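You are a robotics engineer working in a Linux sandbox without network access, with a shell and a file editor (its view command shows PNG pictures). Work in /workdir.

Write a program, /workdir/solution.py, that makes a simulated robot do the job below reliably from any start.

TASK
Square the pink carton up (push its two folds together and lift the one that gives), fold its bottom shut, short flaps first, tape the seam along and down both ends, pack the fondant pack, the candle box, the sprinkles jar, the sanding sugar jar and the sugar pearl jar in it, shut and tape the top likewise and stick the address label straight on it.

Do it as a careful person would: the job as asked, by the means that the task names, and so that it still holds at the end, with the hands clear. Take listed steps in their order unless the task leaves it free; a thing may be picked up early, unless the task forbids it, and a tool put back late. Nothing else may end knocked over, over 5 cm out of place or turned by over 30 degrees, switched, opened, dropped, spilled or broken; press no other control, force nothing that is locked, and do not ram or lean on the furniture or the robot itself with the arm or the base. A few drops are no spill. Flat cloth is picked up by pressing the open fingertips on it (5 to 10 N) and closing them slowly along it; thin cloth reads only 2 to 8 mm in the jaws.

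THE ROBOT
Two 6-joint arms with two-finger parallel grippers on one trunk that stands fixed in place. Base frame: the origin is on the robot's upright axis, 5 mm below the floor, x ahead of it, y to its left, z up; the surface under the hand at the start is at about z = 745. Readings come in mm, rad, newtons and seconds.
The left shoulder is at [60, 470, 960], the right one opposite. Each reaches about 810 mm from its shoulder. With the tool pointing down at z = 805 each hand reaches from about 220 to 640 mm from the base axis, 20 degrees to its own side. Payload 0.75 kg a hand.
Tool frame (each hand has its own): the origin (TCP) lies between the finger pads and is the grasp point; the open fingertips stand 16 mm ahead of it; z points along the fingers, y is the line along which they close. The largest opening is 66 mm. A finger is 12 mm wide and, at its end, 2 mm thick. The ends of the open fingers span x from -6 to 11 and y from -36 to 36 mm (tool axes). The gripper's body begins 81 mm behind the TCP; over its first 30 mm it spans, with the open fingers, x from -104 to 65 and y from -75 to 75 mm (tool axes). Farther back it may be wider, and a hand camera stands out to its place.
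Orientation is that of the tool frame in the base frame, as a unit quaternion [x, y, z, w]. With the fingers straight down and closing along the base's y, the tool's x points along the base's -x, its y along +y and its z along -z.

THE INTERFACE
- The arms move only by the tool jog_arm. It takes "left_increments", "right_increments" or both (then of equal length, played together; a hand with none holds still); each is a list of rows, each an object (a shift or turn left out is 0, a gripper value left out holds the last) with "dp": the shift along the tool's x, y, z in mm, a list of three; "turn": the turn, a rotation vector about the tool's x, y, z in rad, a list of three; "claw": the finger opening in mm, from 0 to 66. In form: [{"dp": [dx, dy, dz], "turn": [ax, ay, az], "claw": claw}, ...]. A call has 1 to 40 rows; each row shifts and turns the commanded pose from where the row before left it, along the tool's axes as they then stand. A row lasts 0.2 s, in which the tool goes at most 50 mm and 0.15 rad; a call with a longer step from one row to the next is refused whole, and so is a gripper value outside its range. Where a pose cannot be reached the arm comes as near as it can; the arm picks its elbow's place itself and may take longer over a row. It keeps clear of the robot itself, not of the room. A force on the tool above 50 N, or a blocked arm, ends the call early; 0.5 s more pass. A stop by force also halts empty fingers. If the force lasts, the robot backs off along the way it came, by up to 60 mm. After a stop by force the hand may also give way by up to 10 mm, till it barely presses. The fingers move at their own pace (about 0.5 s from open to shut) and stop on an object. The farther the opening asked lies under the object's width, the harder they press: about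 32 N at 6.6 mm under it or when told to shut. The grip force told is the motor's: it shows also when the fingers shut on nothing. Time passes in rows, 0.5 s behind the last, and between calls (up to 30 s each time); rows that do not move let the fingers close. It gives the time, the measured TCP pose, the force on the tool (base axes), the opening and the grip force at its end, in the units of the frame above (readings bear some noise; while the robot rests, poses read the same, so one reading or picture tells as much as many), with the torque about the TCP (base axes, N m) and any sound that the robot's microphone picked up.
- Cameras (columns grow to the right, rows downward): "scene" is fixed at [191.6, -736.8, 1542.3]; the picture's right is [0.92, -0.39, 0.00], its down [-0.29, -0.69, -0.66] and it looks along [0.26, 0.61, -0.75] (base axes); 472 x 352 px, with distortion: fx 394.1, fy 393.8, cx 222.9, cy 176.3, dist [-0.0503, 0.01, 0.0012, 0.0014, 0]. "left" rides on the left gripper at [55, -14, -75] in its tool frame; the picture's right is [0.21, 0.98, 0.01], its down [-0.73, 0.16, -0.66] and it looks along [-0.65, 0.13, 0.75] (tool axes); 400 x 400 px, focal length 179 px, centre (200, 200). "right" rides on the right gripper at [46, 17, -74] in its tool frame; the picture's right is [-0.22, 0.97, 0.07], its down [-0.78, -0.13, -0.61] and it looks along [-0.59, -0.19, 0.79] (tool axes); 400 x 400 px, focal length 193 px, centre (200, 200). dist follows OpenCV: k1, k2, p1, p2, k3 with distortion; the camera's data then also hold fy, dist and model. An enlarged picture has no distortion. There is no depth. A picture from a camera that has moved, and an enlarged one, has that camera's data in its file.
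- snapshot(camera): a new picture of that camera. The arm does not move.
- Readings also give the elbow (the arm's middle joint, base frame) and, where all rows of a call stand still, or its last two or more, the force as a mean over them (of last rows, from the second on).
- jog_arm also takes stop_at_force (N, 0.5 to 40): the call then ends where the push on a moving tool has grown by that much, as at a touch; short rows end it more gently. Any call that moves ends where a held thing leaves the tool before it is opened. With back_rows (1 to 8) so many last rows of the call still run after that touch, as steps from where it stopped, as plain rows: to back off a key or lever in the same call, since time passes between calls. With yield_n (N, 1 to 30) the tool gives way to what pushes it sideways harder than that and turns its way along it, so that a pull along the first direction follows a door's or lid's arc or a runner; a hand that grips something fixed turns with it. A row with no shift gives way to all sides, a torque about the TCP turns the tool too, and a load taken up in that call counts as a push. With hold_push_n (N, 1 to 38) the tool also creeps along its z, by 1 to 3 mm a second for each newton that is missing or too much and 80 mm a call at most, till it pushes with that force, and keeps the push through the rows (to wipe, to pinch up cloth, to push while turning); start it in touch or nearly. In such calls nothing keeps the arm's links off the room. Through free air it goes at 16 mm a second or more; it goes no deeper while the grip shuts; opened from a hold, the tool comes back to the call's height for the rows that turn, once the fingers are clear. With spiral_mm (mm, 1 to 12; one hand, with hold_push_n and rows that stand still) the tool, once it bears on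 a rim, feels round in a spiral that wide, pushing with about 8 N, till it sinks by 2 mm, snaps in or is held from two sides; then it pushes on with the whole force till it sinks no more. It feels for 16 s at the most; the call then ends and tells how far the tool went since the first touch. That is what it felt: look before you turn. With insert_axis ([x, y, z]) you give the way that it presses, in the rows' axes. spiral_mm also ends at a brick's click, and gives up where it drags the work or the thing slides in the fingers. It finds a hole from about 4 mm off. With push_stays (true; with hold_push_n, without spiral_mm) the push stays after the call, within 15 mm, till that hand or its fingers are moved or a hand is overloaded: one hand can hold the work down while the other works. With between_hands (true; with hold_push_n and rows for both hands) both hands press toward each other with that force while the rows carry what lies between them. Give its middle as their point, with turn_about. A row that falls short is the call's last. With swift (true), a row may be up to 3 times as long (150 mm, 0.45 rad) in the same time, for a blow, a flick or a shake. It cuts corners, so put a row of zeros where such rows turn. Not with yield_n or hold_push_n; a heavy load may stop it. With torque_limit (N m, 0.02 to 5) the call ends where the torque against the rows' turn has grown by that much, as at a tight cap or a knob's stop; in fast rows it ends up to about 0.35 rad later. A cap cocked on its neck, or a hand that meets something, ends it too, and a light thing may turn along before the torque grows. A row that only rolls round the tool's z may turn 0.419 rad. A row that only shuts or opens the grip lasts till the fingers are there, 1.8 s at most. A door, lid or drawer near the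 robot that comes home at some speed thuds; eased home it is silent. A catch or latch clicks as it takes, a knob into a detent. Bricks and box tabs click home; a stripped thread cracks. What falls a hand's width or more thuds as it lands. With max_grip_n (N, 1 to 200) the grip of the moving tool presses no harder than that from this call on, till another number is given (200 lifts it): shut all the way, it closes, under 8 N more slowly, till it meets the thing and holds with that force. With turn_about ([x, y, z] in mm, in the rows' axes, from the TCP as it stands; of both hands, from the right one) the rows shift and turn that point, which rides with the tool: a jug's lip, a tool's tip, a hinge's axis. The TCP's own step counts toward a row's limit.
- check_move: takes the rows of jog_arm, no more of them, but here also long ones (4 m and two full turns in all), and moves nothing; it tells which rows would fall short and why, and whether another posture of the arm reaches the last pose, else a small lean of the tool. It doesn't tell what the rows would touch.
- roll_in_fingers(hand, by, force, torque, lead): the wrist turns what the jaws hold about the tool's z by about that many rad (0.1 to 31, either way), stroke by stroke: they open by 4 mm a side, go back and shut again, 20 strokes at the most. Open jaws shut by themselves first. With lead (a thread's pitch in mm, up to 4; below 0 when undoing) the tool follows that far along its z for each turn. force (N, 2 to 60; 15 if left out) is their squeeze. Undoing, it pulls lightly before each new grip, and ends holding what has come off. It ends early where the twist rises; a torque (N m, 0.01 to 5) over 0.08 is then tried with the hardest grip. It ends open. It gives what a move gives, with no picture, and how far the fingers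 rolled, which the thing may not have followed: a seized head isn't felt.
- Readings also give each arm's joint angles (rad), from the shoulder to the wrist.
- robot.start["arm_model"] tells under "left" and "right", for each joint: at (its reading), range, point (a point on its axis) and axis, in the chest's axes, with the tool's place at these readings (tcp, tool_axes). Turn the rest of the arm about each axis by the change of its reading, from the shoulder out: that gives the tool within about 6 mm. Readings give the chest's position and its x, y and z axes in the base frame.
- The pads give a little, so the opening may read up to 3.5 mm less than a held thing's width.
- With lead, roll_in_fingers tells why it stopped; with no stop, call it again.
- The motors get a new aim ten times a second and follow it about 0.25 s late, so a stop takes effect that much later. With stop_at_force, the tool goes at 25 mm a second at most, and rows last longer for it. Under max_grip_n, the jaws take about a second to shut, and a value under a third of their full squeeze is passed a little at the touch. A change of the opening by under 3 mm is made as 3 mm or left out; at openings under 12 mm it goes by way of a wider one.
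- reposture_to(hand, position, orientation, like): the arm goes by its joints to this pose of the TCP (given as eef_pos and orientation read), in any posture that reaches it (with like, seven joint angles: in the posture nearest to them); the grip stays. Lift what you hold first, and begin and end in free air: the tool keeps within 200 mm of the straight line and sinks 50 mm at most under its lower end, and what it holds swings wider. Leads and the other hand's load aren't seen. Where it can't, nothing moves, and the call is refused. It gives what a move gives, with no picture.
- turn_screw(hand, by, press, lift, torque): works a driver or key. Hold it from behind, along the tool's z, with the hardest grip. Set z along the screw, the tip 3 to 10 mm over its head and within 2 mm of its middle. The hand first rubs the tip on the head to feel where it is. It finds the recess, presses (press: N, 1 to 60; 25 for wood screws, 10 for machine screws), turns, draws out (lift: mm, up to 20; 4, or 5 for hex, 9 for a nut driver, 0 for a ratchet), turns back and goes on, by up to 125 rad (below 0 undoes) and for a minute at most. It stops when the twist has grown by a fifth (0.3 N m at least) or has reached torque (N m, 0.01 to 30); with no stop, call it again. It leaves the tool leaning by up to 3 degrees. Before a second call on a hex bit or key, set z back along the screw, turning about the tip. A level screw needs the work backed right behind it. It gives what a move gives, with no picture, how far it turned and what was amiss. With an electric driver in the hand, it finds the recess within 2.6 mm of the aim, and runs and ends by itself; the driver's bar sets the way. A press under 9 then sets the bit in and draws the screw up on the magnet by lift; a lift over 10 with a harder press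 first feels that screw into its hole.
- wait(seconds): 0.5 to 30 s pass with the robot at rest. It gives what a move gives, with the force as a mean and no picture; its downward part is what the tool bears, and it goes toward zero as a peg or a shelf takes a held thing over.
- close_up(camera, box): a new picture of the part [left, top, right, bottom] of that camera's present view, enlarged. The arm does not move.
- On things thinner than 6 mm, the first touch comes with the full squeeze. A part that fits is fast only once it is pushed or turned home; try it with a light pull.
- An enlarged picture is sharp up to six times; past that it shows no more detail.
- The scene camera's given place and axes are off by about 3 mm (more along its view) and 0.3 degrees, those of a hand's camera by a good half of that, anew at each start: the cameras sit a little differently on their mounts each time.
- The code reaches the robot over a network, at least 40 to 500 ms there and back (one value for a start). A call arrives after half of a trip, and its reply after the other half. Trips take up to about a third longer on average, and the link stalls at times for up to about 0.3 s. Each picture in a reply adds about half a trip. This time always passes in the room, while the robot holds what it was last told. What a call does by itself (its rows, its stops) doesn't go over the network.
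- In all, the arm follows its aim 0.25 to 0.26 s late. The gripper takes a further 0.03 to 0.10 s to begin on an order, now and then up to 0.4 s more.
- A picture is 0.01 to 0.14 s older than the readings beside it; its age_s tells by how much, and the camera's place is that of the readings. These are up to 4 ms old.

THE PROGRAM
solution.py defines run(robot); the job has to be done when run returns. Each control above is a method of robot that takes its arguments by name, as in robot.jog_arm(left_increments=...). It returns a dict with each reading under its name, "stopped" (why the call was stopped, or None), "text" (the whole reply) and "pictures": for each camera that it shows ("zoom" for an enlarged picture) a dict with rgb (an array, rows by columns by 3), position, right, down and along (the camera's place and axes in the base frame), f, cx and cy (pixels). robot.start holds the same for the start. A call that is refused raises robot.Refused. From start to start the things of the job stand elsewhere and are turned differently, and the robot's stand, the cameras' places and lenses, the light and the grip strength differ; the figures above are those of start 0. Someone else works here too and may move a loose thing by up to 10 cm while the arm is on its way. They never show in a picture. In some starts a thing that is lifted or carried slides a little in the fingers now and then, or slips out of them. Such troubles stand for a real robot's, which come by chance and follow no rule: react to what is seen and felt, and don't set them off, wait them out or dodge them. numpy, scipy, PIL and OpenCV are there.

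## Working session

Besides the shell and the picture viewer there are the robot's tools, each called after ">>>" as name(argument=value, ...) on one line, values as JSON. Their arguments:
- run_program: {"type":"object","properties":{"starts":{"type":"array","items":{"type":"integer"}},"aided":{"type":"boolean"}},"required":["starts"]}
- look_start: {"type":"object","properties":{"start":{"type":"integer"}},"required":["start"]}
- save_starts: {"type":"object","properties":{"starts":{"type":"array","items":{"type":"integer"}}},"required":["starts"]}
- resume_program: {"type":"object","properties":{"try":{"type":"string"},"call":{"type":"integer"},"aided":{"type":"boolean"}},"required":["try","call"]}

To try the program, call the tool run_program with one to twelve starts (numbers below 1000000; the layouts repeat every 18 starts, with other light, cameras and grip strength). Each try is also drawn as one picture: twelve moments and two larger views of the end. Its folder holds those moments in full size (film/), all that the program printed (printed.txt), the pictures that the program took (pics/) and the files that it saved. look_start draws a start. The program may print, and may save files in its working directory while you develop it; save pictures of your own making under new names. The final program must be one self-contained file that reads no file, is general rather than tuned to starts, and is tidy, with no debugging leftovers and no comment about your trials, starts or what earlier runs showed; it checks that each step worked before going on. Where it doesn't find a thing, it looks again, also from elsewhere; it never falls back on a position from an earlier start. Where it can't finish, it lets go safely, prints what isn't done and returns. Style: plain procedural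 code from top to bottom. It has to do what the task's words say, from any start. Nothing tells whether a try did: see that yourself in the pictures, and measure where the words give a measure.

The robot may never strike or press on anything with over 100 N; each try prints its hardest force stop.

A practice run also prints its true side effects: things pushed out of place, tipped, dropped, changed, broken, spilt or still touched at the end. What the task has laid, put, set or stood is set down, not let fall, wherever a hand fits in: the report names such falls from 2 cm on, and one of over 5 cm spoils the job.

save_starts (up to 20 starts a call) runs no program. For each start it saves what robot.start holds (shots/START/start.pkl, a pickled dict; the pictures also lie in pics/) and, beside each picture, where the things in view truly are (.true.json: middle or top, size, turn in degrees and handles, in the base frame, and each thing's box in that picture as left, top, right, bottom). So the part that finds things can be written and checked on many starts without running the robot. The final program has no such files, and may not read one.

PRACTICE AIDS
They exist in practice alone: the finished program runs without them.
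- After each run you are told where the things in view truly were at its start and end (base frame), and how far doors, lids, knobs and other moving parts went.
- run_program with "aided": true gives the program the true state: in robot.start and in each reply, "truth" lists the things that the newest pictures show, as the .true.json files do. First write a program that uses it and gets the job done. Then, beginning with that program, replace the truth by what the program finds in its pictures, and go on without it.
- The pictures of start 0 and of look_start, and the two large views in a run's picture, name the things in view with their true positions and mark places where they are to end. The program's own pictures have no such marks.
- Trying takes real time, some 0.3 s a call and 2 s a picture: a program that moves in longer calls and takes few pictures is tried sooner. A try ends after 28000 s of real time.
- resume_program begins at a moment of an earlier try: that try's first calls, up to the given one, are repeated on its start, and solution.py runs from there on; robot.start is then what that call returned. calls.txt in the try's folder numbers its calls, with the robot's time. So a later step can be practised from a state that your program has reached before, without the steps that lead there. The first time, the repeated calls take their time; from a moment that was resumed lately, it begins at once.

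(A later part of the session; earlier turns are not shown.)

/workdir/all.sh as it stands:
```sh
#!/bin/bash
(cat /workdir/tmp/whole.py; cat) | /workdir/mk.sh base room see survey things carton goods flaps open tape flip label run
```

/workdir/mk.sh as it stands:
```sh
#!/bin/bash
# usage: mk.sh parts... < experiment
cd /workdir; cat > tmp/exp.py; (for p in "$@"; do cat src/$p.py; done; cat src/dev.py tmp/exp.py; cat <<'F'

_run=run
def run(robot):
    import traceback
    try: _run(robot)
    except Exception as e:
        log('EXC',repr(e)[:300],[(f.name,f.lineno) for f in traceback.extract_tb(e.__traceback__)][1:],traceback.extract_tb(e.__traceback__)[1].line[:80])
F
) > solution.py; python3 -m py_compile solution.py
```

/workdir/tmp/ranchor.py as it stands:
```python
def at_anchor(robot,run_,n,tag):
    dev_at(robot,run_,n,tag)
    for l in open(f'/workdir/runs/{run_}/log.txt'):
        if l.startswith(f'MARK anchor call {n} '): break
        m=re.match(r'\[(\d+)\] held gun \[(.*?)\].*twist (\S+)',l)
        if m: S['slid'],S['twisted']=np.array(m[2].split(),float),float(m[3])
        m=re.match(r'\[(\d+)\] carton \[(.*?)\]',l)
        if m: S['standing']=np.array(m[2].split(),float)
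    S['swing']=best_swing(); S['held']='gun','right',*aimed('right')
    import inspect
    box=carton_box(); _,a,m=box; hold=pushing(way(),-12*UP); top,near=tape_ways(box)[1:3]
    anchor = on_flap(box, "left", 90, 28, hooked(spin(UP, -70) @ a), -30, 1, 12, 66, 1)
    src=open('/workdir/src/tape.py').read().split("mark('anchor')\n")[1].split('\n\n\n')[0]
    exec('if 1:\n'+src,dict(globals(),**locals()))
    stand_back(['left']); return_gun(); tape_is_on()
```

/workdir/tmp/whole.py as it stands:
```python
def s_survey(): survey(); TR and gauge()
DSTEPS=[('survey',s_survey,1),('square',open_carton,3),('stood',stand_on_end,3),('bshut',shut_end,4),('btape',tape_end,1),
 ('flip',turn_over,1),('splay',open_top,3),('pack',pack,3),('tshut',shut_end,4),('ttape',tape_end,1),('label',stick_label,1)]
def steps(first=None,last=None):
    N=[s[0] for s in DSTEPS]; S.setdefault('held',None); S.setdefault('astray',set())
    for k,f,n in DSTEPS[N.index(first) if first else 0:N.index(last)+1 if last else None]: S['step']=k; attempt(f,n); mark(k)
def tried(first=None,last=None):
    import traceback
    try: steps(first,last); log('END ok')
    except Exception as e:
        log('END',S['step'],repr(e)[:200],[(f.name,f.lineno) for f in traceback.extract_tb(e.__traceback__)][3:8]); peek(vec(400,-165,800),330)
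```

```bash
cd /workdir && cat src/tape.py
```

```text
# ---------------------------------------------------------------- the tape gun

GUN_TILT = spin(vec(0, 1, 0), 20)
ROLLER = vec(-192, -32, -8) @ GUN_TILT           # in the tool frame
GUN_AXES = GUN_TILT.T @ np.diag([-1.0, 1, -1])
GUN_POINTS = ROLLER + np.vstack([lattice((-154, -46, 3), (6, 114, 3), (-28, 28, 2)), lattice((-302, -202, 5), (23, 44, 2), (-11, 11, 2)),
                                 lattice((0, 14, 2), (-14, 14, 2), (-28, 28, 2))]) @ GUN_AXES.T


def gun_ways(swing, lift=0):
    """Way points that roll the gun, which lies on its side, up onto its roller; it is shifted and turned by `swing`."""
    handle, u = vec(*S["seen"]["gun"][:2], S["table"] + 29), heading(S["seen"]["gun"][2])
    v, ways = np.cross(UP, u), []
    R, p, foot = aim(-UP, x=-u) @ GUN_TILT, handle + 45 * u - 6 * UP, handle + 232 * u - 40 * v - 29 * UP
    for roll, pitch in ((0, 0), (17, 5), (35, 10), (52, 15), (70, 20), (85, 30), (91, 40)):
        t = min(roll / 70, 1)
        Q = spin(UP, swing[2] * t) @ spin(v, pitch) @ spin(u, roll)
        ways.append(way(vec(*p[:2] + swing[:2] * t, S["table"] + (Q @ (p - foot))[2] + lift * t + max(pitch - 28, 0)), Q @ R))
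    return ways


def best_swing():
    """The least shift and turn with which the arm gets the gun up, clear of the other things."""
    swings, others = [], [S["things"]["leaflet"], PLATFORM, block(S["work"], spin(UP, S["yaw"]), (230, 170, 360))]
    for swing in lattice((-100, 100, 5), (-50, 150, 5), (-90, 30, 9)):
        ways = gun_ways(swing)
        rollers = np.array([w["p"] + w["R"] @ ROLLER for w in ways])
        inside = on_table(rollers)
        if inside.min() > min(inside[0] - 5, 25) and reaches("right", raised(ways[0], 100), *ways, raised(ways[-1], 115)):
            room = min(gaps(np.vstack([hand_points(w["p"], w["R"], 20), w["p"] + GUN_POINTS @ w["R"].T]), others).min() for w in ways)
            swings.append((5 * min(room, 35) - np.linalg.norm(rollers[-1] - rollers[0]) - 0.3 * abs(swing[2]), swing))
    if not swings:
        raise Failed("the tape gun is out of reach")
    log('swing', *max(swings, key=lambda s: s[0]))
    return max(swings, key=lambda s: s[0])[1]


def take_gun():
    for _ in range(5):
        before, S["swing"] = S["seen"]["gun"], best_swing()
        ways = gun_ways(S["swing"])
        travel(right=onto("right", dict(raised(ways[0], 100), claw=60), *ways))
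        if look_for("gun", "right") and np.abs(S["seen"]["gun"] - before).max() < 16:
            ways = gun_ways(S["swing"])
            travel(right=dict(raised(ways[0], 50), claw=45))
            move(right=[ways[0], way(claw=0), way()], speed=80, max_grip_n=200)
            rep('gun', 'right')
            if 12 < opening("right") < 28:
                move(right=ways[1:] + [raised(ways[-1], 115)], speed=100)
            if 12 < opening("right") < 28:
                S["held"] = "gun", "right", *aimed("right")
                return
            let_go("right", 50)
    raise Failed("the tape gun could not be taken")


def return_gun():
    """Lay the gun down where it first lay, unless it was moved since. It settles a little ahead of where it is let go."""
    home, swing = S.setdefault("gun home", (S["seen"]["gun"], S["swing"]))
    if np.linalg.norm((S["seen"]["gun"] - home)[:2]) < 45:
        S["swing"] = swing
        note("gun", home - np.r_[12 * heading(home[2] + 30), 0, 0, 0])
    ways, pitch = gun_ways(S["swing"], 12)[::-1], S.pop("slid", (0, 0, 0))[2]
    righted = [dict(point, R=point["R"] @ spin(vec(0, 1, 0), min(14 - pitch, 0))) for point in ways]
    ways = righted if reaches("right", raised(righted[0], 115), *righted, raised(righted[-1], 120)) else ways
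    log('return', pitch, ways is righted)
    travel(right=onto("right", raised(ways[0], 115), *ways))
    S["held"] = None
    move(right=ways + [way(claw=45), way(), raised(ways[-1], 120)], speed=100)


def recover_gun():
    """Find the gun that has slipped out of the fingers, and take it back to its place."""
    place, swing = S["seen"]["gun"], S["swing"]
    search("gun")
    take_gun()
    note("gun", place)
    S["swing"] = swing
    return_gun()


def see_held_gun():
    """Find how the gun sits in the fingers, from where its blue and orange parts end. Tells whether it sits well."""
    view, (p, R), chance, spread = snap("right"), pose("right"), np.random.default_rng(0), vec(8, 1.5, 5, 1.5, 10, 5)
    edges = ([((x, 10 * side, 11), (0, side, 0)) for x, side in lattice((-50, 45, 10), (-1, 1, 2))]
             + [((72, y, 11), (1, 0, 0)) for y in np.linspace(-6, 6, 8)]
             + [((132, 27, 22) + 37 * heading(deg), heading(deg)) for deg in range(170, 340, 8)]
             + [((132, 27, 22) + 54 * heading(deg), -heading(deg)) for deg in range(200, 250, 6)]
             + [((118, -25, z), (0, 1, 0)) for z in np.linspace(-10, 25, 8)])
    points = ROLLER + (np.cumsum(edges, axis=1).reshape(-1, 3) - (232, -33.5, 0)) @ GUN_AXES.T
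    best = chance.normal(size=(3000, 6))
    for step in np.maximum(12 * 0.82 ** np.arange(18), 2.5):
        trials = chance.choice(best, 3000) + 0.9 * chance.multivariate_normal(np.zeros(6), np.cov(best.T), 3000)
        shifts, turns = np.hsplit(trials * spread, 2)
        pixels = project(view, p + (points @ rotmat(np.radians(-turns)) + shifts[:, None]) @ R.T)
        at, warmer = pixels[:, ::2], pixels[:, 1::2] - pixels[:, ::2]
        warmer *= step / (np.linalg.norm(warmer, axis=2, keepdims=True) + 1e-6)
        warmth = cv2.GaussianBlur(view["tint"][..., 0] - view["tint"][..., 1], (0, 0), step / 2.5)
        contrast = sample(warmth, at + warmer) - sample(warmth, at - warmer)
        scores = np.nansum(np.tanh(contrast / 0.6 - 0.35), 1) - 0.15 * (trials ** 2).sum(1)
        best = trials[np.argsort(scores)[-100:]]
    S["slid"], S["twisted"] = (best.mean(0) * spread)[::2], best[:, 5].mean() * spread[5]
    log(f"[{S['robot'].n}] held gun", S["slid"], 'err', TR and held_gun()[0] - true_gun()[0], round(scores.max()), 'twist %.1f' % (best.mean(0) * spread)[5])
    return (np.abs(S["slid"]) < (18, 9, 12)).all()


def held_gun():
    """The roller's place and the gun's axes in the tool frame."""
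    x, z, pitch = S.get("slid", (0, 0, 0))
    return spin(vec(0, 1, 0), pitch) @ ROLLER + (x, 0, z), spin(vec(0, 1, 0), pitch) @ GUN_AXES


def gun_at(box, s, z, lean, ahead=0, up=0):
    """A way point with the gun's roller at s along the seam and z over it, and its handle leaning toward the robot.

    At the near end the gun is skewed if the forearm would else be rolled to its stop."""
    (C, a, m), (roller, axes) = box, held_gun()
    place, push = C + s * a - 2 * m + z * UP, ahead * a + up * UP
    for skew in range(25):
        R = spin(UP, skew) @ spin(m, -lean) @ np.column_stack([-UP, a, -m]) @ axes.T
        q = joints_for("right", place - R @ roller, R, vec(0, 0, 1.5, 2.5, 1.5, 0))
        if s > 0 or q is None or abs(q[3]) < 2.965:
            break
    return way(place - R @ roller, R, push=np.r_[push, np.cross(R @ roller / 1000, push)])


def choose_work_place(height):
    """Where the carton of that height is to stand: as far ahead as the leaflet leaves room for the gun, up to a limit."""
    leaflet = S["things"]["leaflet"]
    for x in range(415, 344, -5):
        S["work"], S["yaw"] = vec(max(x, S["edge"] + 147), WORK_Y, S["table"]), np.interp(x, (345, 385), (-9, -15))
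        far = gun_at((S["work"] + height * UP, heading(S["yaw"]), heading(S["yaw"] + 90)), 142, -60, -7)
        if ((leaflet["centre"] - far["p"] - GUN_POINTS @ far["R"].T) @ leaflet["axes"][:, 0]).min() > -10:
            return


def wrist_twist():
    return moment("right") @ pose("right")[1][:, 2]


def centre_roller(box, *place):
    """If the gun has slid on, set its roller in line again at that place off the wall: dragged along it, it would slide more."""
    slid, off = S["slid"], gun_at(box, *place)
    see_held_gun()
    if abs(S["slid"][2] - slid[2]) < 2:
        S["slid"] = slid
    else:
        move(right=[off, gun_at(box, *place)], left=pushing(way(), -12 * UP), speed=30); rp(box)


def tape_wall(box, s, lean, heights, torque):
    """Roll along an end wall in short steps, while the left hand pushes the other way.

    The gun twists in the fingers, so the wrist turns on till it bears enough or the tape is heard to run off; at the
    far end the roller sinks with that. As the handle prises the fingers apart, it creeps toward a right angle with them."""
    def roll(z, share, twist):
        if S["slid"][2] > 9:
            centre_roller(box, s + 10 * np.sign(s), z, lean)
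        point, width = gun_at(box, s, z + min(7 * twist, 16) * (s > 0), lean, -3 * np.sign(s) * share, -share), opening("right")
        point["push"][3:] += np.sign(s) * twist * box[2]
        move(right=point, left=pushing(way(), 2.5 * np.sign(s) * share * box[1] - 12 * UP), speed=30)
        S["slid"][2] += (20 - S["slid"][2]) * 0.065 * (opening("right") - width)
        _LOG.write('tw %.2f w %.1f ' % (twist, opening('right'))); rp(box)
        return "rip" in S["heard"], torque + np.sign(s) * wrist_twist()

    twist, ran = 0, roll(heights[0], 0.4, 0)[0]
    for z in heights[1:] if ran else heights:
        ran, lack = roll(z, 1, twist)
        while not ran and lack > 0.04 and twist < 5.5:
            twist += (1 + twist / 4) * (lack + 0.06)
            ran, lack = roll(z, 1, twist)


def tape_ways(box):
    """The gun's way points at the far end, on the seam, at the near end and for the cut."""
    return [[gun_at(box, *place) for place in places] for places in (
        ((144, -31, -7), (128, 2, -7), (130, 36, -5)),
        ((100, 40, 0), (94, 28, 0), (93, 14, 0, 0, -6), (74, 14, 0, -1, -8), (40, 14, 0, -1, -9)),
        ((-95, 14, 10, -1, -9), (-112, 15, 20, -1, -2), (-138, 14, 35, -1), (-142, 0, 52, -1), (-135, -13, 58, 0, -1)),
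        ((-125, -44, 52, 2, -1), (-126, -48, 42, 2, -2), (-130, -48, 30, 2, -2), (-180, -20, 30), (-190, 60, 0)))]


def bring_gun(box):
    """Fetch the gun to the carton's far end, and take it anew if it has slid far in the fingers."""
    for attempt in range(4):
        take_gun()
        travel(right=onto("right", raised(tape_ways(box)[0][0], 30 * UP - 130 * box[2])))
        if (see_held_gun() or attempt > 1) and reaches("right", *sum(tape_ways(box), []), most=604):
            return
        return_gun()
    raise Failed("the tape gun does not stay firm in the fingers")


def seam_ways(box, more=0):
    """The gun's way points on the seam and at its near end, set ahead by as much as the roller of a twisted gun trails."""
    C, a, m = box
    return tape_ways((C - (np.clip(-3.3 * S["twisted"], 0, 17) + more) * a, a, m))[1:3]


def set_roller_down(box):
    """Set the roller on the seam's far end; the gun may slide as it comes to bear."""
    misses = 0
    see_held_gun()
    for _ in range(4):
        pitch = S["slid"][2]
        move(right=seam_ways(box, 10 * misses)[0][:3], speed=40); rp(box)
        see_held_gun()
        if wrist_twist() < -0.2:        # it has come down behind the edge
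            misses += 1
            log('RETRY behind the edge')
            travel(right=raised(tape_ways(box)[0][-1], 6), speed=40)
        elif abs(S["slid"][2] - pitch) < 2.5:
            return


def roll_tape(box, torque):
    """Lay the tape up the far end, along the seam and down the near end, and cut it there."""
    _, a, m = box
    hold = pushing(way(), -12 * UP)
    far = tape_ways(box)[0]
    travel(right=raised(far[0], -30 * m))
    travel(right=far[0], speed=60)
    rp(box); mark('pre')
    tape_wall(box, 125, -7, (-33, -22, -11, 2), torque)
    far = tape_ways(box)[0]
    move(left=hold, right=far[1:], speed=40)
    for _ in range(4):
        if pose("right")[0][2] < far[-1]["p"][2] - 5:
            travel(right=far[-1], speed=40)
    rp(box)
    set_roller_down(box)
    top, near = tape_ways(box)[1:3]
    move(right=top[3:], speed=40); rp(box)
    anchor = on_flap(box, "left", 90, 28, hooked(spin(UP, -70) @ a), -30, 1, 12, 66, 1)
    lift_left_hand()
    travel(left=[onto("left", raised(anchor, 60 * UP + 25 * m), anchor), raised(anchor, 12)])
    move(left=[raised(anchor, 0), anchor], speed=60); rp(box); mark('anchor')
    move(right=seam_ways(box)[1][:2] + near[2:], speed=50); rp(box)
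    tape_wall(box, -125, 57, (-13, -22, -31, -40), torque)
    cut = tape_ways(box)[3]
    move(left=hold, right=cut, speed=50); rp(box)
    travel(left=[way(), raised(anchor, 30 * UP + 15 * m), raised(anchor, 90 * UP + 100 * m)],
           right=[way(), way(), raised(cut[-1], 50 * a - 150 * m)]); mark('cut')


def tape_is_on():
    """Look down past each end of the carton: the tape has to run along the whole seam and on down the wall."""
    C, a, m = see_carton()
    if S["standing"][[5, 7]].min() < 70:
        return False
    shares = []
    for end, beyond in ((1, 174), (-1, 196)):
        eye, tilts = C + end * beyond * a - 10 * m + 124 * UP, [aim(slant(a, pitch), x=end * a) for pitch in (90, 80, 70, 60)]
        places = [way(eye + R @ vec(-46, 0, 74), R, 66) for R in tilts]
        travel(right=onto("right", max(places, key=lambda place: reaches("right", place, most=600))))
        view = snap("right")
        bare = likeness(view, S["pink"]["right"] + (0.04, -0.02), (0.11, 0.09))
        for strip in (lattice((20, 105, 18), (-10, 10, 3), (1, 0, 1)), lattice((113, 0, 1), (-10, 10, 3), (-28, -4, 13))):
            shares.append(np.mean(sample(bare, project(view, C + strip[None] @ np.array([end * a, m, UP]))) < 0.2))
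        log(f"[{S['robot'].n}] wall", end, ''.join('.#'[int(b < 0.2)] for b in sample(bare, project(view, C + lattice((113, 0, 1), (0, 0, 1), (0, -100, 26))[None] @ np.array([end * a, m, UP])))[0]))
    stand_back(["right"])
    log('tape', np.round(shares, 2).tolist())
    return min(shares) > 0.8


def tape_end():
    """Tape the folded end, and go over it again with more force where the tape has not taken."""
    for again, torque in enumerate((1.12, 1.25, 1.35, 1.35)):
        try:
            if again:
                S["folds"] = vec(90, 70, 90, 70)
                fold_left_flap()
            hold_shut()
            box = carton_box()
            bring_gun(box)
            roll_tape(box, torque)
            stand_back(["left"])
            return_gun()
        except Failed as why:
            log('RETRY', why)
            retreat()
            S["folds"] = vec(90, 70, 90, 70)
        if tape_is_on():
            return
    raise Failed("the tape does not run along the seam and down both ends")
```

```bash
cd /workdir && sed -i 's/^    import inspect$/    torque=1.12/' tmp/ranchor.py && (cat tmp/ranchor.py; echo "def run(robot): at_anchor(robot,'202_start227',227,'bshut')") | ./all.sh && tail -3 solution.py
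```

```text
    try: _run(robot)
    except Exception as e:
        log('EXC',repr(e)[:300],[(f.name,f.lineno) for f in traceback.extract_tb(e.__traceback__)][1:],traceback.extract_tb(e.__traceback__)[1].line[:80])
```

>>> resume_program(try="202_start227", call=227)

```text
start 227: the program ran to its end; ended at 445 s after 23 calls; force stops 0; side effects: none; picture: runs/205_start227/film.png
truly, at the start (base frame, mm): pink carton middle [394.0, -224.0, 737.0], turned -74.0 degrees; fondant pack middle [418.0, 166.0, 751.0], turned -23.0 degrees; pink carton inside top [351.0, -237.0, 813.0], turned -74.0 degrees; candle box middle [319.0, -23.0, 747.0], turned -115.0 degrees; sprinkles jar middle [515.0, -63.0, 767.0], turned 27.0 degrees; sanding sugar jar middle [628.0, -69.0, 767.0], turned 148.0 degrees; sugar pearl jar middle [419.0, -7.0, 767.0], turned 147.0 degrees; address label middle [549.0, 86.0, 810.0], turned -110.0 degrees; pink carton left wall middle [384.0, -191.0, 743.0], turned to 2.0 degrees (shut 90.0, open 0.0); pink carton left bottom flap middle [302.0, -214.0, 743.0], turned to 0.0 degrees (shut 90.0, open 0.0); pink carton front bottom flap middle [308.0, -249.0, 737.0], turned to 0.0 degrees (shut 90.0, open 0.0); pink carton left top flap middle [466.0, -167.0, 743.0], turned to 0.0 degrees (shut 90.0, open 0.0); pink carton front top flap middle [479.0, -200.0, 737.0], turned to 0.0 degrees (shut 90.0, open 0.0); pink carton back wall middle [435.0, -369.0, 746.0], turned to 178.0 degrees (shut 90.0, open 0.0); pink carton back bottom flap middle [350.0, -393.0, 746.0], turned to 0.0 degrees (shut 90.0, open 0.0); pink carton back top flap middle [520.0, -344.0, 746.0], turned to 0.0 degrees (shut 90.0, open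 0.0)
truly, at the end (base frame, mm): pink carton middle [399.0, -244.0, 861.0], turned -16.0 degrees; fondant pack middle [418.0, 166.0, 751.0], turned -23.0 degrees; pink carton inside top [420.0, -171.0, 906.0], turned -16.0 degrees; candle box middle [345.0, 245.0, 747.0], turned -29.0 degrees; sprinkles jar middle [369.0, 97.0, 767.0], turned 43.0 degrees; sanding sugar jar middle [628.0, -69.0, 767.0], turned 148.0 degrees; sugar pearl jar middle [320.0, 170.0, 767.0], turned 178.0 degrees; address label middle [549.0, 86.0, 810.0], turned -110.0 degrees; pink carton front bottom flap middle [409.0, -208.0, 912.0], turned to 90.3 degrees (shut 90.0, open 0.0); pink carton left bottom flap middle [350.0, -150.0, 908.0], turned to 90.0 degrees (shut 90.0, open 0.0); pink carton left wall middle [313.0, -140.0, 861.0], turned to 89.5 degrees (shut 90.0, open 0.0); pink carton back wall middle [442.0, -97.0, 861.0], turned to 90.5 degrees (shut 90.0, open 0.0); pink carton back bottom flap middle [432.0, -134.0, 912.0], turned to 90.3 degrees (shut 90.0, open 0.0); pink carton right bottom flap middle [491.0, -191.0, 908.0], turned to 90.0 degrees (shut 90.0, open 0.0); pink carton front top flap middle [399.0, -244.0, 773.0], turned to 0.9 degrees (shut 90.0, open 0.0); pink carton left top flap middle [313.0, -140.0, 777.0], turned to 0.0 degrees (shut 90.0, open 0.0)
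truly, parts that move: pink carton left wall turns from 90 (shut) to 0 (open) degrees: 2 at the start, 2 to 89.5 on the way, 89.5 at the end; pink carton left bottom flap turns from 90 (shut) to 0 (open) degrees: 0 at the start, 0 to 90 on the way, 90 at the end; pink carton front bottom flap turns from 90 (shut) to 0 (open) degrees: 0 at the start, 0 to 90.3 on the way, 90.3 at the end; pink carton left top flap turns from 90 (shut) to 0 (open) degrees: 0 at the start, 0 to 0 on the way, 0 at the end; pink carton front top flap turns from 90 (shut) to 0 (open) degrees: 0 at the start, 0 to 5.8 on the way, 0.9 at the end; pink carton back wall turns from 90 (shut) to 0 (open) degrees: 178 at the start, 90.5 to 178 on the way, 90.5 at the end; pink carton back bottom flap turns from 90 (shut) to 0 (open) degrees: 0 at the start, 0 to 90.3 on the way, 90.3 at the end; pink carton back top flap turns from 90 (shut) to 0 (open) degrees: 0 at the start, 0 to 2.7 on the way, 1.6 at the end
```

```bash
cd /workdir && grep -E "^tape|wall |EXC" runs/205_start227/log.txt; grep -E "^tape|wall " runs/202_start227/log.txt | head -3; (cat tmp/ranchor.py; echo "def run(robot): at_anchor(robot,'202_start235',287,'bshut')") | ./all.sh
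```

```text
[247] wall 1 #################.........
[249] wall -1 ..........................
tape [1.0, 1.0, 1.0, 0.0]
[248] wall 1 #################.........
[250] wall -1 ..........................
tape [1.0, 1.0, 0.83, 0.0]
```

>>> resume_program(try="202_start235", call=287)

```text
start 235: the program ran to its end; ended at 526 s after 26 calls; force stops 0; side effects: none; picture: runs/206_start235/film.png
truly, at the start (base frame, mm): pink carton middle [431.0, -185.0, 736.0], turned -88.0 degrees; fondant pack middle [353.0, 140.0, 750.0], turned -71.0 degrees; pink carton inside top [387.0, -186.0, 812.0], turned -88.0 degrees; candle box middle [511.0, 8.0, 747.0], turned 154.0 degrees; sprinkles jar middle [305.0, -38.0, 768.0], turned 50.0 degrees; sanding sugar jar middle [304.0, 281.0, 768.0], turned -28.0 degrees; sugar pearl jar middle [390.0, 57.0, 768.0], turned 79.0 degrees; address label middle [454.0, 171.0, 809.0], turned -67.0 degrees; label feeder middle [478.0, 181.0, 771.0], turned -67.0 degrees; pink carton left bottom flap middle [345.0, -153.0, 742.0], turned to 0.0 degrees (shut 90.0, open 0.0); pink carton front bottom flap middle [343.0, -188.0, 736.0], turned to 0.0 degrees (shut 90.0, open 0.0); pink carton left wall middle [430.0, -150.0, 742.0], turned to 2.0 degrees (shut 90.0, open 0.0); pink carton back bottom flap middle [348.0, -338.0, 745.0], turned to 0.0 degrees (shut 90.0, open 0.0); pink carton left top flap middle [515.0, -146.0, 742.0], turned to 0.0 degrees (shut 90.0, open 0.0); pink carton front top flap middle [520.0, -181.0, 736.0], turned to 0.0 degrees (shut 90.0, open 0.0); pink carton back wall middle [437.0, -335.0, 745.0], turned to 178.0 degrees (shut 90.0, open 0.0)
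truly, at the end (base frame, mm): pink carton middle [399.0, -239.0, 860.0], turned -19.0 degrees; fondant pack middle [353.0, 140.0, 750.0], turned -71.0 degrees; pink carton inside top [423.0, -166.0, 905.0], turned -19.0 degrees; candle box middle [639.0, 292.0, 747.0], turned 90.0 degrees; sprinkles jar middle [400.0, 266.0, 768.0], turned 51.0 degrees; sanding sugar jar middle [304.0, 281.0, 768.0], turned -28.0 degrees; sugar pearl jar middle [548.0, 290.0, 768.0], turned -161.0 degrees; address label middle [454.0, 171.0, 809.0], turned -67.0 degrees; pink carton front bottom flap middle [411.0, -202.0, 911.0], turned to 90.3 degrees (shut 90.0, open 0.0); pink carton left bottom flap middle [353.0, -142.0, 907.0], turned to 90.0 degrees (shut 90.0, open 0.0); label feeder middle [478.0, 181.0, 771.0], turned -67.0 degrees; pink carton back wall middle [447.0, -93.0, 860.0], turned to 89.9 degrees (shut 90.0, open 0.0); pink carton back bottom flap middle [435.0, -129.0, 911.0], turned to 90.3 degrees (shut 90.0, open 0.0); pink carton left wall middle [317.0, -130.0, 860.0], turned to 90.1 degrees (shut 90.0, open 0.0); pink carton right bottom flap middle [493.0, -189.0, 907.0], turned to 90.0 degrees (shut 90.0, open 0.0); pink carton front top flap middle [399.0, -238.0, 771.0], turned to 1.5 degrees (shut 90.0, open 0.0)
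truly, parts that move: pink carton left bottom flap turns from 90 (shut) to 0 (open) degrees: 0 at the start, 0 to 90 on the way, 90 at the end; pink carton front bottom flap turns from 90 (shut) to 0 (open) degrees: 0 at the start, 0 to 90.3 on the way, 90.3 at the end; pink carton left wall turns from 90 (shut) to 0 (open) degrees: 2 at the start, 2 to 90.1 on the way, 90.1 at the end; pink carton back bottom flap turns from 90 (shut) to 0 (open) degrees: 0 at the start, 0 to 90.3 on the way, 90.3 at the end; pink carton left top flap turns from 90 (shut) to 0 (open) degrees: 0 at the start, 0 to 0 on the way, 0 at the end; pink carton front top flap turns from 90 (shut) to 0 (open) degrees: 0 at the start, 0 to 1.5 on the way, 1.5 at the end; pink carton back wall turns from 90 (shut) to 0 (open) degrees: 178 at the start, 89.9 to 178 on the way, 89.9 at the end; pink carton back top flap turns from 90 (shut) to 0 (open) degrees: 4.8 at the start, 1.4 to 5.9 on the way, 1.4 at the end
```

```bash
cd /workdir && grep -E "^tape|wall |EXC" runs/206_start235/log.txt; (cat tmp/ranchor.py; echo "def run(robot): at_anchor(robot,'202_start235',368,'bshut')") | ./all.sh
```

```text
[310] wall 1 ################..........
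[312] wall -1 ..........................
tape [1.0, 1.0, 1.0, 0.0]
```

>>> resume_program(try="202_start235", call=368)

```text
start 235: the program ran to its end; ended at 663 s after 27 calls; force stops 0; side effects: none; picture: runs/207_start235/film.png
truly, at the start (base frame, mm): pink carton middle [431.0, -185.0, 736.0], turned -88.0 degrees; fondant pack middle [353.0, 140.0, 750.0], turned -71.0 degrees; pink carton inside top [387.0, -186.0, 812.0], turned -88.0 degrees; candle box middle [511.0, 8.0, 747.0], turned 154.0 degrees; sprinkles jar middle [305.0, -38.0, 768.0], turned 50.0 degrees; sanding sugar jar middle [304.0, 281.0, 768.0], turned -28.0 degrees; sugar pearl jar middle [390.0, 57.0, 768.0], turned 79.0 degrees; address label middle [454.0, 171.0, 809.0], turned -67.0 degrees; label feeder middle [478.0, 181.0, 771.0], turned -67.0 degrees; pink carton left bottom flap middle [345.0, -153.0, 742.0], turned to 0.0 degrees (shut 90.0, open 0.0); pink carton front bottom flap middle [343.0, -188.0, 736.0], turned to 0.0 degrees (shut 90.0, open 0.0); pink carton left wall middle [430.0, -150.0, 742.0], turned to 2.0 degrees (shut 90.0, open 0.0); pink carton back bottom flap middle [348.0, -338.0, 745.0], turned to 0.0 degrees (shut 90.0, open 0.0); pink carton left top flap middle [515.0, -146.0, 742.0], turned to 0.0 degrees (shut 90.0, open 0.0); pink carton front top flap middle [520.0, -181.0, 736.0], turned to 0.0 degrees (shut 90.0, open 0.0); pink carton back wall middle [437.0, -335.0, 745.0], turned to 178.0 degrees (shut 90.0, open 0.0)
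truly, at the end (base frame, mm): pink carton middle [404.0, -237.0, 860.0], turned -17.0 degrees; fondant pack middle [353.0, 140.0, 750.0], turned -71.0 degrees; pink carton inside top [427.0, -163.0, 905.0], turned -17.0 degrees; candle box middle [639.0, 292.0, 747.0], turned 90.0 degrees; sprinkles jar middle [400.0, 266.0, 768.0], turned 51.0 degrees; sanding sugar jar middle [304.0, 281.0, 768.0], turned -28.0 degrees; sugar pearl jar middle [548.0, 290.0, 768.0], turned -161.0 degrees; address label middle [454.0, 171.0, 809.0], turned -67.0 degrees; pink carton front bottom flap middle [415.0, -200.0, 911.0], turned to 90.2 degrees (shut 90.0, open 0.0); pink carton left bottom flap middle [356.0, -142.0, 907.0], turned to 90.0 degrees (shut 90.0, open 0.0); pink carton back wall middle [449.0, -90.0, 860.0], turned to 89.9 degrees (shut 90.0, open 0.0); pink carton back bottom flap middle [438.0, -126.0, 911.0], turned to 90.3 degrees (shut 90.0, open 0.0); label feeder middle [478.0, 181.0, 771.0], turned -67.0 degrees; pink carton left wall middle [320.0, -130.0, 860.0], turned to 90.1 degrees (shut 90.0, open 0.0); pink carton right bottom flap middle [497.0, -185.0, 907.0], turned to 90.0 degrees (shut 90.0, open 0.0); pink carton front top flap middle [404.0, -236.0, 771.0], turned to 0.6 degrees (shut 90.0, open 0.0)
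truly, parts that move: pink carton left bottom flap turns from 90 (shut) to 0 (open) degrees: 0 at the start, 0 to 90 on the way, 90 at the end; pink carton front bottom flap turns from 90 (shut) to 0 (open) degrees: 0 at the start, 0 to 90.3 on the way, 90.2 at the end; pink carton left wall turns from 90 (shut) to 0 (open) degrees: 2 at the start, 2 to 90.1 on the way, 90.1 at the end; pink carton back bottom flap turns from 90 (shut) to 0 (open) degrees: 0 at the start, 0 to 90.3 on the way, 90.3 at the end; pink carton left top flap turns from 90 (shut) to 0 (open) degrees: 0 at the start, 0 to 0 on the way, 0 at the end; pink carton front top flap turns from 90 (shut) to 0 (open) degrees: 0 at the start, 0 to 3.1 on the way, 0.6 at the end; pink carton back wall turns from 90 (shut) to 0 (open) degrees: 178 at the start, 89.9 to 178 on the way, 89.9 at the end; pink carton back top flap turns from 90 (shut) to 0 (open) degrees: 4.8 at the start, 0.1 to 5.7 on the way, 1.6 at the end
```

```bash
cd /workdir && grep -E "^tape|wall |EXC" runs/207_start235/log.txt; (cat tmp/ranchor.py; echo "def run(robot): at_anchor(robot,'202_start235',895,'tshut')") | ./all.sh
```

```text
[392] wall 1 ################..........
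[394] wall -1 ..........................
tape [1.0, 1.0, 1.0, 0.0]
```

>>> resume_program(try="202_start235", call=895)

```text
start 235: the program ran to its end; ended at 1543 s after 26 calls; force stops 0; side effects: none; picture: runs/208_start235/film.png
truly, at the start (base frame, mm): pink carton middle [431.0, -185.0, 736.0], turned -88.0 degrees; fondant pack middle [353.0, 140.0, 750.0], turned -71.0 degrees; pink carton inside top [387.0, -186.0, 812.0], turned -88.0 degrees; candle box middle [511.0, 8.0, 747.0], turned 154.0 degrees; sprinkles jar middle [305.0, -38.0, 768.0], turned 50.0 degrees; sanding sugar jar middle [304.0, 281.0, 768.0], turned -28.0 degrees; sugar pearl jar middle [390.0, 57.0, 768.0], turned 79.0 degrees; address label middle [454.0, 171.0, 809.0], turned -67.0 degrees; label feeder middle [478.0, 181.0, 771.0], turned -67.0 degrees; pink carton left bottom flap middle [345.0, -153.0, 742.0], turned to 0.0 degrees (shut 90.0, open 0.0); pink carton front bottom flap middle [343.0, -188.0, 736.0], turned to 0.0 degrees (shut 90.0, open 0.0); pink carton left wall middle [430.0, -150.0, 742.0], turned to 2.0 degrees (shut 90.0, open 0.0); pink carton back bottom flap middle [348.0, -338.0, 745.0], turned to 0.0 degrees (shut 90.0, open 0.0); pink carton left top flap middle [515.0, -146.0, 742.0], turned to 0.0 degrees (shut 90.0, open 0.0); pink carton front top flap middle [520.0, -181.0, 736.0], turned to 0.0 degrees (shut 90.0, open 0.0); pink carton back wall middle [437.0, -335.0, 745.0], turned to 178.0 degrees (shut 90.0, open 0.0)
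truly, at the end (base frame, mm): pink carton middle [396.0, -255.0, 786.0], turned 162.0 degrees; address label middle [454.0, 171.0, 809.0], turned -67.0 degrees; pink carton front top flap middle [408.0, -219.0, 837.0], turned to 90.2 degrees (shut 90.0, open 0.0); label feeder middle [478.0, 181.0, 771.0], turned -67.0 degrees; pink carton right top flap middle [351.0, -159.0, 833.0], turned to 90.0 degrees (shut 90.0, open 0.0); pink carton right wall middle [315.0, -147.0, 786.0], turned to 90.1 degrees (shut 90.0, open 0.0); pink carton back top flap middle [433.0, -146.0, 837.0], turned to 90.3 degrees (shut 90.0, open 0.0); pink carton left top flap middle [491.0, -205.0, 833.0], turned to 90.0 degrees (shut 90.0, open 0.0); pink carton back wall middle [445.0, -109.0, 786.0], turned to 89.9 degrees (shut 90.0, open 0.0); pink carton left wall middle [527.0, -218.0, 786.0], turned to 90.1 degrees (shut 90.0, open 0.0)
truly, parts that move: pink carton left bottom flap turns from 90 (shut) to 0 (open) degrees: 0 at the start, 0 to 90 on the way, 89.7 at the end; pink carton front bottom flap turns from 90 (shut) to 0 (open) degrees: 0 at the start, 0 to 90.3 on the way, 90 at the end; pink carton left wall turns from 90 (shut) to 0 (open) degrees: 2 at the start, 2 to 90.1 on the way, 90.1 at the end; pink carton back bottom flap turns from 90 (shut) to 0 (open) degrees: 0 at the start, 0 to 90.3 on the way, 90 at the end; pink carton left top flap turns from 90 (shut) to 0 (open) degrees: 0 at the start, -92.6 to 107.2 on the way, 90 at the end; pink carton front top flap turns from 90 (shut) to 0 (open) degrees: 0 at the start, -100.8 to 90.3 on the way, 90.2 at the end; pink carton back wall turns from 90 (shut) to 0 (open) degrees: 178 at the start, 89.9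 to 178 on the way, 89.9 at the end; pink carton back top flap turns from 90 (shut) to 0 (open) degrees: 2.5 at the start, -105.6 to 90.3 on the way, 90.3 at the end
```

```bash
cd /workdir && grep -E "^tape|wall |EXC" runs/208_start235/log.txt; echo; grep -E "^tape|wall |MARK anchor" runs/202_start235/log.txt
```

```text
[918] wall 1 ##########################
[920] wall -1 ...........###############
tape [1.0, 1.0, 1.0, 0.0]

MARK anchor call 287 t 462.4 21:00:34
[314] wall 1 ################..........
[316] wall -1 ..........................
tape [1.0, 1.0, 1.0, 0.0]
MARK anchor call 368 t 598.9 21:03:06
[394] wall 1 ################..........
[396] wall -1 ..........................
tape [1.0, 1.0, 1.0, 0.0]
MARK anchor call 454 t 741.9 21:05:54
[490] wall 1 ################..........
[492] wall -1 ##############............
tape [1.0, 1.0, 1.0, 1.0]
MARK anchor call 895 t 1481.0 21:18:39
[919] wall 1 ##########################
[921] wall -1 ...........###############
tape [1.0, 1.0, 0.83, 0.0]
MARK anchor call 978 t 1619.7 21:21:41
[1011] wall 1 ##########################
[1013] wall -1 ##########################
tape [1.0, 1.0, 1.0, 1.0]
```

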